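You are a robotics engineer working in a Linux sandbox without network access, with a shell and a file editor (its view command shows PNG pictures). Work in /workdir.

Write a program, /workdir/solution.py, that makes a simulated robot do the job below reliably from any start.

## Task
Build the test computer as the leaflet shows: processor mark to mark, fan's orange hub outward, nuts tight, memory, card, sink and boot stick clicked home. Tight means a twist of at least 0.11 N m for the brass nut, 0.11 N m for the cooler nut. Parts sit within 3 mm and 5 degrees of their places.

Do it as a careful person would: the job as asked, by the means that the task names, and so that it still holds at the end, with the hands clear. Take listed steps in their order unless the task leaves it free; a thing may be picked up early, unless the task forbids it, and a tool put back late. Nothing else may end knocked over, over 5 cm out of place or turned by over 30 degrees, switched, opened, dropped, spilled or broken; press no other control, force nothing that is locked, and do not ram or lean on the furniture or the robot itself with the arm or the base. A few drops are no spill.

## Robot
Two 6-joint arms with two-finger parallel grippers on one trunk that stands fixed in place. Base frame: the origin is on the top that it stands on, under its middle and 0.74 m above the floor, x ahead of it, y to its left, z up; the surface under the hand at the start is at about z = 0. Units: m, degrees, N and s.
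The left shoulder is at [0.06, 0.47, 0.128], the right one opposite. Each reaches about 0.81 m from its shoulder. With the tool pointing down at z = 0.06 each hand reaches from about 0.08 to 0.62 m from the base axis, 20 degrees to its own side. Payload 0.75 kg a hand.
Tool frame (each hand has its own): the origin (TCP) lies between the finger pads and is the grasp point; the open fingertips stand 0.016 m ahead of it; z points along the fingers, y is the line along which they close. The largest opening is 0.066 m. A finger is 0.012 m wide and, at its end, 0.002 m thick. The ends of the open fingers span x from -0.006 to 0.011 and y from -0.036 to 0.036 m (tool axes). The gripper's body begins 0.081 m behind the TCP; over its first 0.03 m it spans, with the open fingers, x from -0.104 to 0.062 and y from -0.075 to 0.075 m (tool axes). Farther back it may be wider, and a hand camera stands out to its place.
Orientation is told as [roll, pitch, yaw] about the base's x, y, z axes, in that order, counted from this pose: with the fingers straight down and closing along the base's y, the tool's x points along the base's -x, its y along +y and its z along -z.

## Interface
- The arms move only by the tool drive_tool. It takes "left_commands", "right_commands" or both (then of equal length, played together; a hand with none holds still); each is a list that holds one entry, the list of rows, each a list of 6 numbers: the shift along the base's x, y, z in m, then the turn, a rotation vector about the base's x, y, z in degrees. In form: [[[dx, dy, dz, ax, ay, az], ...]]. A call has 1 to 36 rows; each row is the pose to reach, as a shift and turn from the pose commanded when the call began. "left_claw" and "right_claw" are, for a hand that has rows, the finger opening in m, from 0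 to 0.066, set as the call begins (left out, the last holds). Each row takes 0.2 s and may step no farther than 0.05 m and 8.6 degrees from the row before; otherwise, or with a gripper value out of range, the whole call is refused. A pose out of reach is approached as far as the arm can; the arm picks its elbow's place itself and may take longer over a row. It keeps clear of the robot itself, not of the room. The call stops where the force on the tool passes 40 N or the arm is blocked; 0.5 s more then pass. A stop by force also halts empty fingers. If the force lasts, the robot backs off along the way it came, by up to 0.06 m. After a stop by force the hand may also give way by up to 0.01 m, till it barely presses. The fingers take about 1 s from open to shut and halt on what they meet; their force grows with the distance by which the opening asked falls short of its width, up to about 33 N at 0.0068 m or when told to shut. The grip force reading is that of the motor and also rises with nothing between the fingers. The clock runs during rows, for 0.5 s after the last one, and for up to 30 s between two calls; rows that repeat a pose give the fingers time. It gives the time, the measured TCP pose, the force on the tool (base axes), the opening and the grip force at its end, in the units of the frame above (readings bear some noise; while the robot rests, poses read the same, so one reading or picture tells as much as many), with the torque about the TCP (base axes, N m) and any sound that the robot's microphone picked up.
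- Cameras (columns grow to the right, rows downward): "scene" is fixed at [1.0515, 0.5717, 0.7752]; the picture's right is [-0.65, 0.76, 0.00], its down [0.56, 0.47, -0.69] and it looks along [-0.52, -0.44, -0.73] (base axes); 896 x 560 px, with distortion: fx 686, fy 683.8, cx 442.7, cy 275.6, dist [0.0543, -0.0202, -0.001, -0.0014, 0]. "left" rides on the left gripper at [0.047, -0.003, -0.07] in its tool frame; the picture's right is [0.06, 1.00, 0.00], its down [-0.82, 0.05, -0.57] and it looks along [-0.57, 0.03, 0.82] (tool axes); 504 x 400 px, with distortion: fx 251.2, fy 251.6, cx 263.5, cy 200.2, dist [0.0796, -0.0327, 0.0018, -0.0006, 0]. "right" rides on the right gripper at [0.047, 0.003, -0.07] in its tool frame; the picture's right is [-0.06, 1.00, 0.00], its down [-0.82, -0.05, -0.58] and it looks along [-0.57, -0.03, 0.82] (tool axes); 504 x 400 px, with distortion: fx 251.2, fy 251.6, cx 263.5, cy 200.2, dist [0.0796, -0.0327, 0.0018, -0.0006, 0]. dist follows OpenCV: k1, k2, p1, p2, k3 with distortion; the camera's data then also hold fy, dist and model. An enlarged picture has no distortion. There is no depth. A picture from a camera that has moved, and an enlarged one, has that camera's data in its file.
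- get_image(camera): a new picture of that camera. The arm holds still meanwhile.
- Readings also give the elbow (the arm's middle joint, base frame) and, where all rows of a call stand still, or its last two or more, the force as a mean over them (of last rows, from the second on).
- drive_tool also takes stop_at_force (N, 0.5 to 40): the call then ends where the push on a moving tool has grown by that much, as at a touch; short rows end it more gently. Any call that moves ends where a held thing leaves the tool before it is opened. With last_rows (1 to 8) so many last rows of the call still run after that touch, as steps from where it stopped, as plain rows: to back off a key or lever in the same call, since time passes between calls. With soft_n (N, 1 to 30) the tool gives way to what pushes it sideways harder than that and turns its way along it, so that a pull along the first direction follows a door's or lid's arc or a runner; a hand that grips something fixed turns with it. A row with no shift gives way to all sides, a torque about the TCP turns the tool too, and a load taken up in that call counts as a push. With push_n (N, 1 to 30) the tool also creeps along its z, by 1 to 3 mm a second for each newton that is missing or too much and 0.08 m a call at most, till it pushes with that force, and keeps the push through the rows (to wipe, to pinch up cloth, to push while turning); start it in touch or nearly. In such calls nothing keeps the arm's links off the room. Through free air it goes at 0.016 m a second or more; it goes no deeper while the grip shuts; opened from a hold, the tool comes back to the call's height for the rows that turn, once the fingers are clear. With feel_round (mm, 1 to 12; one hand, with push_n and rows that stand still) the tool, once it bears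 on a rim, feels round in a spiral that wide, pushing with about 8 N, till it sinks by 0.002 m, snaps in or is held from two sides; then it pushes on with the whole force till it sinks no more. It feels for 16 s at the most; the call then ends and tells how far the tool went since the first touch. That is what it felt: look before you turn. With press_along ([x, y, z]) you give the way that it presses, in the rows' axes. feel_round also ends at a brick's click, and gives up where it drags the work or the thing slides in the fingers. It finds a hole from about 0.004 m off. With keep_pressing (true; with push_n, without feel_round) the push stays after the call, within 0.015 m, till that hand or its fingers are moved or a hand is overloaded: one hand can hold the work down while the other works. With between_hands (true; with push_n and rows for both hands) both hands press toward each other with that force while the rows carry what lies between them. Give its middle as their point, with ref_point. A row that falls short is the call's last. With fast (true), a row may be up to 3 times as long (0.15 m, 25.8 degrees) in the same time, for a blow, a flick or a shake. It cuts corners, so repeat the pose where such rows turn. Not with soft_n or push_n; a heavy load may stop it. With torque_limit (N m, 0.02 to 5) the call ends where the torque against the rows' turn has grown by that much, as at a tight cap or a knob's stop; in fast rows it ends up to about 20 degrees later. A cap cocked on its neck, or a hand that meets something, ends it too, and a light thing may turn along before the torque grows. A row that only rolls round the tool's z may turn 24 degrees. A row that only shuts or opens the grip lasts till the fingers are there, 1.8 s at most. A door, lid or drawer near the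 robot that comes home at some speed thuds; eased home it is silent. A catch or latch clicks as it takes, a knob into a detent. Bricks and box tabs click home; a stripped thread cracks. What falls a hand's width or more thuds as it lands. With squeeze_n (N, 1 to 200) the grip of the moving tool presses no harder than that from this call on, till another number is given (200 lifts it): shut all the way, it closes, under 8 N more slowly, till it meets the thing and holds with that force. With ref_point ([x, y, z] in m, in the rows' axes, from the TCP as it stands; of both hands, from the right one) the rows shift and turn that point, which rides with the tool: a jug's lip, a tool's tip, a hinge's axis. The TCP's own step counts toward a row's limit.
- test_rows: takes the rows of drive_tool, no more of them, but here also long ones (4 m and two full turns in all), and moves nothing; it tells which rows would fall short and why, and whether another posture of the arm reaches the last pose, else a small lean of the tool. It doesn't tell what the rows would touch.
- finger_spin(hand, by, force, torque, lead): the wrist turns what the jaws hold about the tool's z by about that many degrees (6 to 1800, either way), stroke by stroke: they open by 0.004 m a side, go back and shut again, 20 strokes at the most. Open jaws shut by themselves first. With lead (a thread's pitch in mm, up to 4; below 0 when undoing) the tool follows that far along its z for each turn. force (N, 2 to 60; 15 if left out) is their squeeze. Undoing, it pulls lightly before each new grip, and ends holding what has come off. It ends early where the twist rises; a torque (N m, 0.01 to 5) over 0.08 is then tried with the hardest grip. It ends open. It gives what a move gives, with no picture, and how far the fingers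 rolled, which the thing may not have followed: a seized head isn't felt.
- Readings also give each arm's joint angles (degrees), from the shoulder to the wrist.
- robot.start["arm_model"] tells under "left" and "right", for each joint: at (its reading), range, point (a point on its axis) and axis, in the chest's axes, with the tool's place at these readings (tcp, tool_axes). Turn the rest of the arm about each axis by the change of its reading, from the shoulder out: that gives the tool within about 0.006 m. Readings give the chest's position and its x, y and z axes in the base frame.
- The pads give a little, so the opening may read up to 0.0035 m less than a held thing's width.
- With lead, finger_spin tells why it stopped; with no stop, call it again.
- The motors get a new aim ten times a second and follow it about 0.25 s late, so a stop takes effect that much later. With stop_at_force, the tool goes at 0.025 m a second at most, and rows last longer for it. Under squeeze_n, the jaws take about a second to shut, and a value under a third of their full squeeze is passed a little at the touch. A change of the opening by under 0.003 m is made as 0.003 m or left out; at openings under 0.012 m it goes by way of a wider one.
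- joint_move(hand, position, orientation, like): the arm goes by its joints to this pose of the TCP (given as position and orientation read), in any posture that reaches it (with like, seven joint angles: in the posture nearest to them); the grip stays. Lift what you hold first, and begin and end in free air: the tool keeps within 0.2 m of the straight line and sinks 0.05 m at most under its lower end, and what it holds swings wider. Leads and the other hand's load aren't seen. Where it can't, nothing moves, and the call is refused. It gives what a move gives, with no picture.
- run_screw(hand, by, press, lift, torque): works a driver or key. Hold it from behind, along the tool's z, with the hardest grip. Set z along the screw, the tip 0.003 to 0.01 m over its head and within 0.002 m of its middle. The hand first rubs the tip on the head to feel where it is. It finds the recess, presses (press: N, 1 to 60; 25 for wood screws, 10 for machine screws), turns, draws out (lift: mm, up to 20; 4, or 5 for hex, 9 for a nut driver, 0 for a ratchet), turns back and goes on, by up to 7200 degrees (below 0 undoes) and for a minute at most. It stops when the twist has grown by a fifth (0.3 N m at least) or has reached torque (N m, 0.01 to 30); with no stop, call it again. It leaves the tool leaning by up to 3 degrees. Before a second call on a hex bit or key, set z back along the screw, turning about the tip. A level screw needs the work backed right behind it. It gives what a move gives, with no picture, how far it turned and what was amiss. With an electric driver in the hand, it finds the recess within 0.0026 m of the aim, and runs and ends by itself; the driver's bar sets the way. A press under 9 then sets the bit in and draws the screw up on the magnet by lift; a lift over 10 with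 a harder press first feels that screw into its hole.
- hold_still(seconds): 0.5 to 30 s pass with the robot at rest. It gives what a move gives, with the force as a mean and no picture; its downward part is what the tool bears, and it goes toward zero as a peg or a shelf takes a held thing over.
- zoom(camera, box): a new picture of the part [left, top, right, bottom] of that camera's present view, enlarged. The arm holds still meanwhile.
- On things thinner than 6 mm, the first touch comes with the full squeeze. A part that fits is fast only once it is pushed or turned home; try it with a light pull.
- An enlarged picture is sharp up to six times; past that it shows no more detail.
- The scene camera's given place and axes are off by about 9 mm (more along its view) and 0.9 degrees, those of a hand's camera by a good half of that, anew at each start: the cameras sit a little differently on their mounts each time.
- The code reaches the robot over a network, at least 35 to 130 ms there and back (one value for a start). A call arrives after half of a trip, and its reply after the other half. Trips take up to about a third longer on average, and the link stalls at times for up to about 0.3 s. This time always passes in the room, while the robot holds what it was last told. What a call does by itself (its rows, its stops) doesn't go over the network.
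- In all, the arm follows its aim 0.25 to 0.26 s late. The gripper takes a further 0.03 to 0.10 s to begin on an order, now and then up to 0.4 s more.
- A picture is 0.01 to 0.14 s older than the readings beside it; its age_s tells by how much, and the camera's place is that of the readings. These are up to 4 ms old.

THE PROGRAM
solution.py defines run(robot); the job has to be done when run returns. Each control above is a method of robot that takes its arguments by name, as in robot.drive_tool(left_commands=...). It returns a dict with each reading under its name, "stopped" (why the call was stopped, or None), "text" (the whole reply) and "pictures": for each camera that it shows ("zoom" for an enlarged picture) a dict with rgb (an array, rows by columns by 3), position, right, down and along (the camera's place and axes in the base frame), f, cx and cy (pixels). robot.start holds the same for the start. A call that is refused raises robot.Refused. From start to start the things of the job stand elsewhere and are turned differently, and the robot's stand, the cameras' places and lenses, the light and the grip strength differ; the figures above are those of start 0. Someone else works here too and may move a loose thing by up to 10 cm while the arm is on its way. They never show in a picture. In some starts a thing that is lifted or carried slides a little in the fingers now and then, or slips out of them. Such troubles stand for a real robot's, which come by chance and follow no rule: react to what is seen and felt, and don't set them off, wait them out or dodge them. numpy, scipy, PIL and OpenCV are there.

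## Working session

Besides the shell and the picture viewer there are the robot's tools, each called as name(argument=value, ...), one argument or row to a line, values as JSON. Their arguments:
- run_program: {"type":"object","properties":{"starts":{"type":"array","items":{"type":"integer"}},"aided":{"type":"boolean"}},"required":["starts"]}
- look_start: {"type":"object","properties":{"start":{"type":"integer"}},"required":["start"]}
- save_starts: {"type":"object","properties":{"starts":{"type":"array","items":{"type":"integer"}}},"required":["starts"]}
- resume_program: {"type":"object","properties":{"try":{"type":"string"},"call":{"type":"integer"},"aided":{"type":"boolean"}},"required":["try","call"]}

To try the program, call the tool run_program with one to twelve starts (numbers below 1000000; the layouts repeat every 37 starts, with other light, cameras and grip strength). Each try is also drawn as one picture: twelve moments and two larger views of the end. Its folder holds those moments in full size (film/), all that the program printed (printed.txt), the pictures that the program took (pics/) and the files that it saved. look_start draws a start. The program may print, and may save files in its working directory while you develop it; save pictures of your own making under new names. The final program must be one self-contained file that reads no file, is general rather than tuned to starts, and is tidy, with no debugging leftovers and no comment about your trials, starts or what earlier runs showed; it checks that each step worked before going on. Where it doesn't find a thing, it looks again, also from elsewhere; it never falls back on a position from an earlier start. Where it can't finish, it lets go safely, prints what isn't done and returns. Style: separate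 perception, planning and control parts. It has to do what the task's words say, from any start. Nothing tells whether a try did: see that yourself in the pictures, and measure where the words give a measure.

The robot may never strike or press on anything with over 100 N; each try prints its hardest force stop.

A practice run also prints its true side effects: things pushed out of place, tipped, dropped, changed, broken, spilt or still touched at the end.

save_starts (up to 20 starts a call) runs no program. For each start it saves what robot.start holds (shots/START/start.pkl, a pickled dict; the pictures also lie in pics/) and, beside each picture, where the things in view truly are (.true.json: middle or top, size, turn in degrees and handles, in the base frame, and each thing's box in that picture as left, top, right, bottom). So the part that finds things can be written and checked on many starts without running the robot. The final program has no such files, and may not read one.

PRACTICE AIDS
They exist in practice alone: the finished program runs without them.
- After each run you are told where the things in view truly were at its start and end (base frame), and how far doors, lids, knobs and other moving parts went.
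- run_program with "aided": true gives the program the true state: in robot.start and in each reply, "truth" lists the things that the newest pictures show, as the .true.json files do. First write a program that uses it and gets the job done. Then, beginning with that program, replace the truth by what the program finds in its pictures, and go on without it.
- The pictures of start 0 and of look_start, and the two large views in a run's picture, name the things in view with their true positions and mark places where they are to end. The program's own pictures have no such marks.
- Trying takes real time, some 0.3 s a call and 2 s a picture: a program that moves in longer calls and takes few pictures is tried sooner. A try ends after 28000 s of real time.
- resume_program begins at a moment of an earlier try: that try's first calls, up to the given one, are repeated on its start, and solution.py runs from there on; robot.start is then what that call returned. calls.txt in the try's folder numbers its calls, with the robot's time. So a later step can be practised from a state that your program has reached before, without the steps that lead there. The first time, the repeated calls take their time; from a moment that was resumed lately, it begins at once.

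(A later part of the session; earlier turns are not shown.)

run_program(
  starts=[2,39,76,113],
)

```text
start 2: the program ran to its end; ended at 157 s after 125 calls; force stops 0; side effects: none; picture: runs/012_start2/film.png
truly, at the start (base frame, m): test frame middle [0.4, 0.04, 0.074], turned 90.0 degrees; main board middle [0.467, -0.28, 0.035], turned 90.0 degrees; coin cell middle [0.547, 0.452, 0.014], turned 90.0 degrees; test processor middle [0.483, 0.275, 0.014], turned 90.0 degrees; contact frame middle [0.407, 0.28, 0.015], turned 90.0 degrees; tower cooler middle [0.31, 0.415, 0.058], turned 90.0 degrees; cooler fan middle [0.208, 0.301, 0.04], turned -110.0 degrees; slim drive middle [0.41, 0.34, 0.054], turned 90.0 degrees; slim drive middle [0.41, 0.38, 0.054], turned 90.0 degrees; brass nut middle [0.584, 0.329, 0.007], turned -36.0 degrees; brass nut middle [0.545, 0.299, 0.011], turned 90.0 degrees; chipset sink middle [0.51, 0.342, 0.013], turned -87.0 degrees; cooler nut middle [0.545, 0.373, 0.011], turned 90.0 degrees; cooler nut middle [0.587, 0.397, 0.007], turned -74.0 degrees; memory stick middle [0.445, 0.421, 0.024], turned 90.0 degrees; memory stick middle [0.445, 0.459, 0.024], turned 90.0 degrees
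truly, at the end (base frame, m): test frame middle [0.4, 0.04, 0.074], turned 90.0 degrees; main board middle [0.467, -0.28, 0.035], turned 90.0 degrees; coin cell middle [0.547, 0.452, 0.014], turned 90.0 degrees; test processor middle [0.483, 0.275, 0.014], turned 90.0 degrees; contact frame middle [0.407, 0.28, 0.015], turned 90.0 degrees; tower cooler middle [0.31, 0.415, 0.058], turned 90.0 degrees; cooler fan middle [0.208, 0.301, 0.04], turned -110.0 degrees; slim drive middle [0.41, 0.34, 0.054], turned 90.0 degrees; slim drive middle [0.41, 0.38, 0.054], turned 90.0 degrees; brass nut middle [0.584, 0.329, 0.007], turned -36.0 degrees; brass nut middle [0.545, 0.299, 0.011], turned 90.0 degrees; chipset sink middle [0.51, 0.342, 0.013], turned -87.0 degrees; cooler nut middle [0.545, 0.373, 0.011], turned 90.0 degrees; cooler nut middle [0.587, 0.397, 0.007], turned -74.0 degrees; memory stick middle [0.445, 0.421, 0.024], turned 90.0 degrees; memory stick middle [0.445, 0.459, 0.024], turned 90.0 degrees

start 39: the program ran to its end; ended at 335 s after 238 calls; force stops 0; side effects: none; picture: runs/012_start39/film.png
truly, at the start (base frame, m): test frame middle [0.4, 0.04, 0.074], turned 90.0 degrees; main board middle [0.467, -0.28, 0.035], turned 90.0 degrees; coin cell middle [0.547, 0.452, 0.014], turned 90.0 degrees; test processor middle [0.483, 0.275, 0.014], turned 90.0 degrees; contact frame middle [0.407, 0.28, 0.015], turned 90.0 degrees; tower cooler middle [0.31, 0.415, 0.058], turned 90.0 degrees; cooler fan middle [0.208, 0.301, 0.04], turned -110.0 degrees; slim drive middle [0.41, 0.34, 0.054], turned 90.0 degrees; slim drive middle [0.41, 0.38, 0.054], turned 90.0 degrees; brass nut middle [0.584, 0.329, 0.007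], turned -36.0 degrees; brass nut middle [0.545, 0.299, 0.011], turned 90.0 degrees; chipset sink middle [0.51, 0.342, 0.013], turned -87.0 degrees; cooler nut middle [0.545, 0.373, 0.011], turned 90.0 degrees; cooler nut middle [0.587, 0.397, 0.007], turned -74.0 degrees; memory stick middle [0.445, 0.421, 0.024], turned 90.0 degrees; memory stick middle [0.445, 0.459, 0.024], turned 90.0 degrees
truly, at the end (base frame, m): test frame middle [0.4, 0.04, 0.074], turned 90.0 degrees; main board middle [0.467, -0.28, 0.035], turned 90.0 degrees; coin cell middle [0.547, 0.452, 0.014], turned 90.0 degrees; test processor middle [0.483, 0.275, 0.014], turned 90.0 degrees; contact frame middle [0.407, 0.28, 0.015], turned 90.0 degrees; tower cooler middle [0.31, 0.415, 0.058], turned 90.0 degrees; cooler fan middle [0.208, 0.301, 0.04], turned -110.0 degrees; slim drive middle [0.41, 0.34, 0.054], turned 90.0 degrees; slim drive middle [0.41, 0.38, 0.054], turned 90.0 degrees; brass nut middle [0.584, 0.329, 0.007], turned -36.0 degrees; brass nut middle [0.334, 0.129, 0.146], turned 105.0 degrees; chipset sink middle [0.51, 0.342, 0.013], turned -87.0 degrees; cooler nut middle [0.545, 0.373, 0.011], turned 90.0 degrees; cooler nut middle [0.587, 0.397, 0.007], turned -74.0 degrees; memory stick middle [0.445, 0.421, 0.024], turned 90.0 degrees; memory stick middle [0.445, 0.459, 0.024], turned 90.0 degrees

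start 76: the program ran to its end; ended at 83 s after 35 calls; force stops 0; side effects: none; picture: runs/012_start76/film.png
truly, at the start (base frame, m): test frame middle [0.4, 0.04, 0.074], turned 90.0 degrees; main board middle [0.467, -0.28, 0.035], turned 90.0 degrees; coin cell middle [0.547, 0.452, 0.014], turned 90.0 degrees; test processor middle [0.483, 0.275, 0.014], turned 90.0 degrees; contact frame middle [0.407, 0.28, 0.015], turned 90.0 degrees; tower cooler middle [0.31, 0.415, 0.058], turned 90.0 degrees; cooler fan middle [0.208, 0.301, 0.04], turned -110.0 degrees; slim drive middle [0.41, 0.34, 0.054], turned 90.0 degrees; slim drive middle [0.41, 0.38, 0.054], turned 90.0 degrees; brass nut middle [0.584, 0.329, 0.007], turned -36.0 degrees; brass nut middle [0.545, 0.299, 0.011], turned 90.0 degrees; chipset sink middle [0.51, 0.342, 0.013], turned -87.0 degrees; cooler nut middle [0.545, 0.373, 0.011], turned 90.0 degrees; cooler nut middle [0.587, 0.397, 0.007], turned -74.0 degrees; memory stick middle [0.445, 0.421, 0.024], turned 90.0 degrees; memory stick middle [0.445, 0.459, 0.024], turned 90.0 degrees
truly, at the end (base frame, m):

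start 113: the program ran to its end; ended at 261 s after 142 calls; force stops 0; side effects: none; picture: runs/012_start113/film.png
truly, at the start (base frame, m): test frame middle [0.4, 0.04, 0.074], turned 90.0 degrees; main board middle [0.467, -0.28, 0.035], turned 90.0 degrees; coin cell middle [0.547, 0.452, 0.014], turned 90.0 degrees; test processor middle [0.483, 0.275, 0.014], turned 90.0 degrees; contact frame middle [0.407, 0.28, 0.015], turned 90.0 degrees; tower cooler middle [0.31, 0.415, 0.058], turned 90.0 degrees; cooler fan middle [0.208, 0.301, 0.04], turned -110.0 degrees; slim drive middle [0.41, 0.34, 0.054], turned 90.0 degrees; slim drive middle [0.41, 0.38, 0.054], turned 90.0 degrees; brass nut middle [0.584, 0.329, 0.007], turned -36.0 degrees; brass nut middle [0.545, 0.299, 0.011], turned 90.0 degrees; chipset sink middle [0.51, 0.342, 0.013], turned -87.0 degrees; cooler nut middle [0.545, 0.373, 0.011], turned 90.0 degrees; cooler nut middle [0.587, 0.397, 0.007], turned -74.0 degrees; memory stick middle [0.445, 0.421, 0.024], turned 90.0 degrees; memory stick middle [0.445, 0.459, 0.024], turned 90.0 degrees
truly, at the end (base frame, m): test frame middle [0.4, 0.04, 0.074], turned 90.0 degrees; main board middle [0.467, -0.28, 0.035], turned 90.0 degrees; coin cell middle [0.547, 0.452, 0.014], turned 90.0 degrees; test processor middle [0.483, 0.275, 0.014], turned 90.0 degrees; contact frame middle [0.407, 0.28, 0.015], turned 90.0 degrees; tower cooler middle [0.31, 0.415, 0.058], turned 90.0 degrees; cooler fan middle [0.208, 0.301, 0.04], turned -110.0 degrees; slim drive middle [0.41, 0.34, 0.054], turned 90.0 degrees; slim drive middle [0.41, 0.38, 0.054], turned 90.0 degrees; brass nut middle [0.584, 0.329,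 0.007], turned -36.0 degrees; brass nut middle [0.334, 0.129, 0.146], turned 105.0 degrees; chipset sink middle [0.51, 0.342, 0.013], turned -87.0 degrees; cooler nut middle [0.545, 0.373, 0.011], turned 90.0 degrees; cooler nut middle [0.587, 0.397, 0.007], turned -74.0 degrees; memory stick middle [0.445, 0.421, 0.024], turned 90.0 degrees; memory stick middle [0.445, 0.459, 0.024], turned 90.0 degrees
```

```bash
cd /workdir; tail -7 runs/012_start2/log.txt; for s in 76 113; do echo == $s; grep -v -e '#' -e grip runs/012_start$s/log.txt | cut -c1-260 | awk '!/turn/ || NR%3==0' | tail -32; done
```

```text
[17 32] stretch 0.49
[35 48] jm [ -3.61   1.27 -10.06   0.65   1.31   0.31] [0.35 0.3  0.28 0.11 0.13 0.12]
[53 66] d1 [ -3.32   1.96 -10.73   0.61   1.3    0.18] [1.23 0.96 0.73 0.09 0.08 0.13]
[71 91] d3 [ -3.48   0.87 -10.11   0.72   1.17   0.1 ] [0.84 1.45 1.15 0.15 0.1  0.15]
[89 122] stop [-4.08  0.91 -9.31  0.76  1.25 -0.07] [1.24 1.06 0.85 0.12 0.1  0.15]
[107 139] fast [ -3.66   1.21 -10.6    0.6    1.33   0.31] [1.32 1.82 0.74 0.09 0.09 0.07]
[125 157] claw [-4.58  1.19 -9.64  0.63  1.27  0.26] [0.69 1.53 1.03 0.12 0.1  0.12]
== 76
[16 31] ===== brass nut 2.29 [7.5 7.5]
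[22 39] at grasp 0.88 [ 0.6  0.3 -1.1]
[24 41] lifted [ 2.11 -1.09 -3.1 ] [-0.01 -0.07 -0.  ] 14.6
[28 45] sight [ True  True  True False] [ 1.44  2.32 15.94  1.11  0.53  0.19]
[29 47] before [ 4.9  3.9 11.3  0.1 -0.   0.2]
[30 61]    STOPPED stopped in row 2 (left hand): it sank and bears again, or is held from two sides; the commanded pose is now the measured one
[30 61]    TEXT the left tool went since the first touch: [0.0073, -0.0001, -0.009] | stopped in row 2 (left hand): it sank and bears again, or is held from two sides; the commanded pose is now the measured one
[30 61] after [12.5  4.1 -2.5 -0.9 -0.9  0.2] [-0.   1.2 -2. ]
[32 61] sight [ True False  True False] [12.92  4.32 -2.75 -1.01 -0.97  0.39]
[33 78] spin [ 19.5   1.5   0.1   7.2  -3.5 -69.3] [ 0.07  0.02 -0.01]
[34 80]    STOPPED the jaws are shut, and hold nothing
[34 80]    TEXT fingers rolled: 0.0 | strokes: 0 | stopped: the jaws are shut, and hold nothing
[34 80] spin [ 19.3   1.6  -0.2   7.3  -3.5 -69.3] [ 0.08  0.   -0.04]
[35 82]    STOPPED the jaws are shut, and hold nothing
[35 82]    TEXT fingers rolled: 0.0 | strokes: 0 | stopped: the jaws are shut, and hold nothing
[35 82] spin [ 19.1   1.5  -0.5   7.3  -3.4 -69.3] [ 0.07  0.03 -0.02]
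== 113
[16 29] ===== brass nut 2.31 [7.5 7.5]
[21 36] at grasp 0.66 [-1.72  1.98  2.2 ]
[23 38] lifted [ 0.21 -0.5  -4.3 ] [-0.04 -0.03 -0.01] 14.6
[27 41] sight [ True  True  True False] [-1.71  0.59 22.17  0.36  0.2  -0.25]
[30 43] sight [ True  True  True False] [ 0.14 -1.13 11.97  0.16  0.29 -0.19]
[34 46] enter 0.43 2 [0.75 0.09 7.8  0.5  0.51 0.25] [-1.61  1.09  0.9 ]
[35 47] enter 0.43 6 [0.35 0.06 5.81 0.69 0.78 0.27] [ 1.92 -4.18  7.2 ]
[37 49] seat 3 [ 0.59 -0.07  5.78 -0.33 -0.47 -0.13] [-3.05  3.37  6.59]
[38 50] seat 8 [ 0.49 -0.17  5.78 -0.33 -0.47 -0.04] [ 0.48 -1.4  13.9 ]
[40 50] sight [ True  True  True False] [ 0.41 -0.05  5.59 -0.2  -0.38 -0.1 ]
[45 65] turn 1 120 [   0.8    0.2   -0.     0.     0.  -119.4] [-0.14 -0.17  0.09]
[53 80] NUT 2 [-0.1  0.   5.3 -0.1  0.1  0. ]
[55 85] turn 3 120 [   0.3   -0.3   -0.    -0.2    0.1 -119.2] [-0.04 -0.12  0.07]
[67 110] NUT 5 [-0.1 -0.1  4.6 -0.2  0.1  0. ]
[77 134] turn 8 120 [   0.2   -0.3   -0.1    0.    -0.3 -119.4] [-0.1  -0.    0.11]
[81 139] NUT 8 [-0.1 -0.   3.9 -0.4  0.1  0. ]
[87 154] turn 10 120 [   0.4    0.1   -0.2   -0.1    0.  -119.6] [ 0.06 -0.12  0.09]
[95 169] NUT 11 [-0.  -0.1  3.1 -0.2  0.1  0. ]
[97 174] turn 12 120 [   0.2   -0.1   -0.4   -0.    -0.6 -119.4] [-0.04  0.1   0.08]
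[109 198] NUT 14 [ 0.  -0.1  2.3 -0.1  0.   0. ]
[119 223] turn 17 120 [   0.5   -0.2   -0.3   -0.2   -0.3 -119.1] [-0.   -0.07  0.24]
[123 228] NUT 17 [-0.1 -0.1  1.7  0.1  0.3 -0. ]
[129 241] NUT 18 [ 0.  -0.   1.5  0.2  0.1 -0. ]
[135 254] NUT 19 [-0.  -0.   1.6  0.1  0.1  0. ]
[137 256]    STOPPED stopped in row 3 (left hand): the torque grew by the amount asked; the commanded pose is now the measured one
[137 256]    TEXT stopped in row 3 (left hand): the torque grew by the amount asked; the commanded pose is now the measured one
[141 259] NUT 20 [-0.  -0.1  1.5  0.1  0.1 -0. ]
```

```bash
cd /workdir
grep -e turn -e NUT -e TEXT runs/012_start39/log.txt | tail -48 | awk '{ if ($3=="turn") printf "%s/%s:%s ", $4,$5,$NF; else print "\n"$0 }'; echo; grep -e turn -e grip runs/012_start113/log.txt | tail -12 | cut -c1-120; grep -h -i "refus" -r runs/*/printed.txt runs/*/calls.txt | sort | uniq -c | sort -rn | head -5 | cut -c1-300
```

```text
16/40:] 16/50:0.08] 16/60:0.06] 16/70:] 16/80:] 16/90:0.08] 16/100:0.12] 16/110:0.08] 16/120:0.07] 17/10:0.09] 17/20:] 17/30:0.09] 17/40:] 17/50:0.12] 17/60:0.09] 17/70:0.11] 17/80:0.06] 17/90:] 17/100:0.08] 17/110:0.17] 17/120:0.23] 
[203 295] NUT 17 [ 0.  -0.   1.3  0.1  0.3  0. ]
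18/10:0.31] 18/20:0.24] 18/30:0.25] 18/40:0.28] 18/50:] 18/60:0.21] 18/70:0.28] 18/80:0.22] 18/90:] 18/100:0.27] 18/110:0.21] 18/120:0.19] 
[220 314] NUT 18 [ 0.  -0.   1.3  0.1  0.3  0. ]
19/10:0.32] 19/20:0.21] 19/30:0.19] 19/40:0.27] 19/50:0.19] 19/60:0.25] 19/70:0.31] 19/80:] 19/90:] 19/100:0.26] 19/110:0.22] 19/120:0.24] 
[237 333] NUT 19 [ 0.  -0.1  1.5  0.2  0.1  0. ]

[110 200] grip brass nut 14.6 15.7 33.6
[111 204] turn 15 120 [   0.1   -0.    -0.1   -0.3    0.2 -119.2] [-0.04 -0.19  0.09]
[114 209] grip brass nut 14.6 15.7 33.5
[115 213] turn 16 120 [   0.4   -0.1    0.1   -0.1   -0.3 -119.5] [-0.07 -0.09  0.07]
[118 219] grip brass nut 14.6 15.7 32.7
[119 223] turn 17 120 [   0.5   -0.2   -0.3   -0.2   -0.3 -119.1] [-0.   -0.07  0.24]
[124 230] grip brass nut 14.6 15.7 32.8
[125 236] turn 18 120 [   0.5    0.4   -0.1   -0.2    0.5 -119.1] [-0.04 -0.07  0.22]
[130 243] grip brass nut 14.6 15.7 32.6
[131 249] turn 19 120 [   0.3    0.3   -0.1   -0.2    0.5 -119.1] [-0.04 -0.08  0.19]
[136 255] grip brass nut 14.6 15.7 33.1
[137 256] turn 20 120 [ 0.  -0.1 -0.1 -0.8 -0.1 -7.7] [-0.09 -0.08 -0.17]
      4 refused it found no way there; nothing moved
      1 /workdir/runs/004_start7 True 2 ['Refused', 'start']
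```

```bash
cd /workdir
grep -l "refus" runs/*/printed.txt runs/*/calls.txt; for f in $(grep -l "refus" runs/*/printed.txt); do grep -B2 -A1 refus $f | cut -c1-200 | head -12; done; grep -c joint_move runs/00[5-9]*/calls.txt; grep joint_move runs/007_start0/calls.txt | head -3 | cut -c1-250
```

```text
runs/007_start0/printed.txt
refused it found no way there; nothing moved
refused it found no way there; nothing moved
refused it found no way there; nothing moved
refused it found no way there; nothing moved
runs/005_start4/calls.txt:2
runs/005_start7/calls.txt:2
runs/005_start8/calls.txt:2
runs/006_start0/calls.txt:2
runs/006_start16/calls.txt:2
runs/006_start18/calls.txt:2
runs/006_start4/calls.txt:2
runs/006_start7/calls.txt:2
runs/007_start0/calls.txt:49
runs/007_start16/calls.txt:53
runs/007_start4/calls.txt:53
runs/007_start7/calls.txt:53
runs/008_start0/calls.txt:4
runs/008_start7/calls.txt:6
runs/009_start0/calls.txt:1
runs/009_start7/calls.txt:1
2 3.7 s joint_move
3 6.9 s joint_move
5 9.5 s joint_move
```

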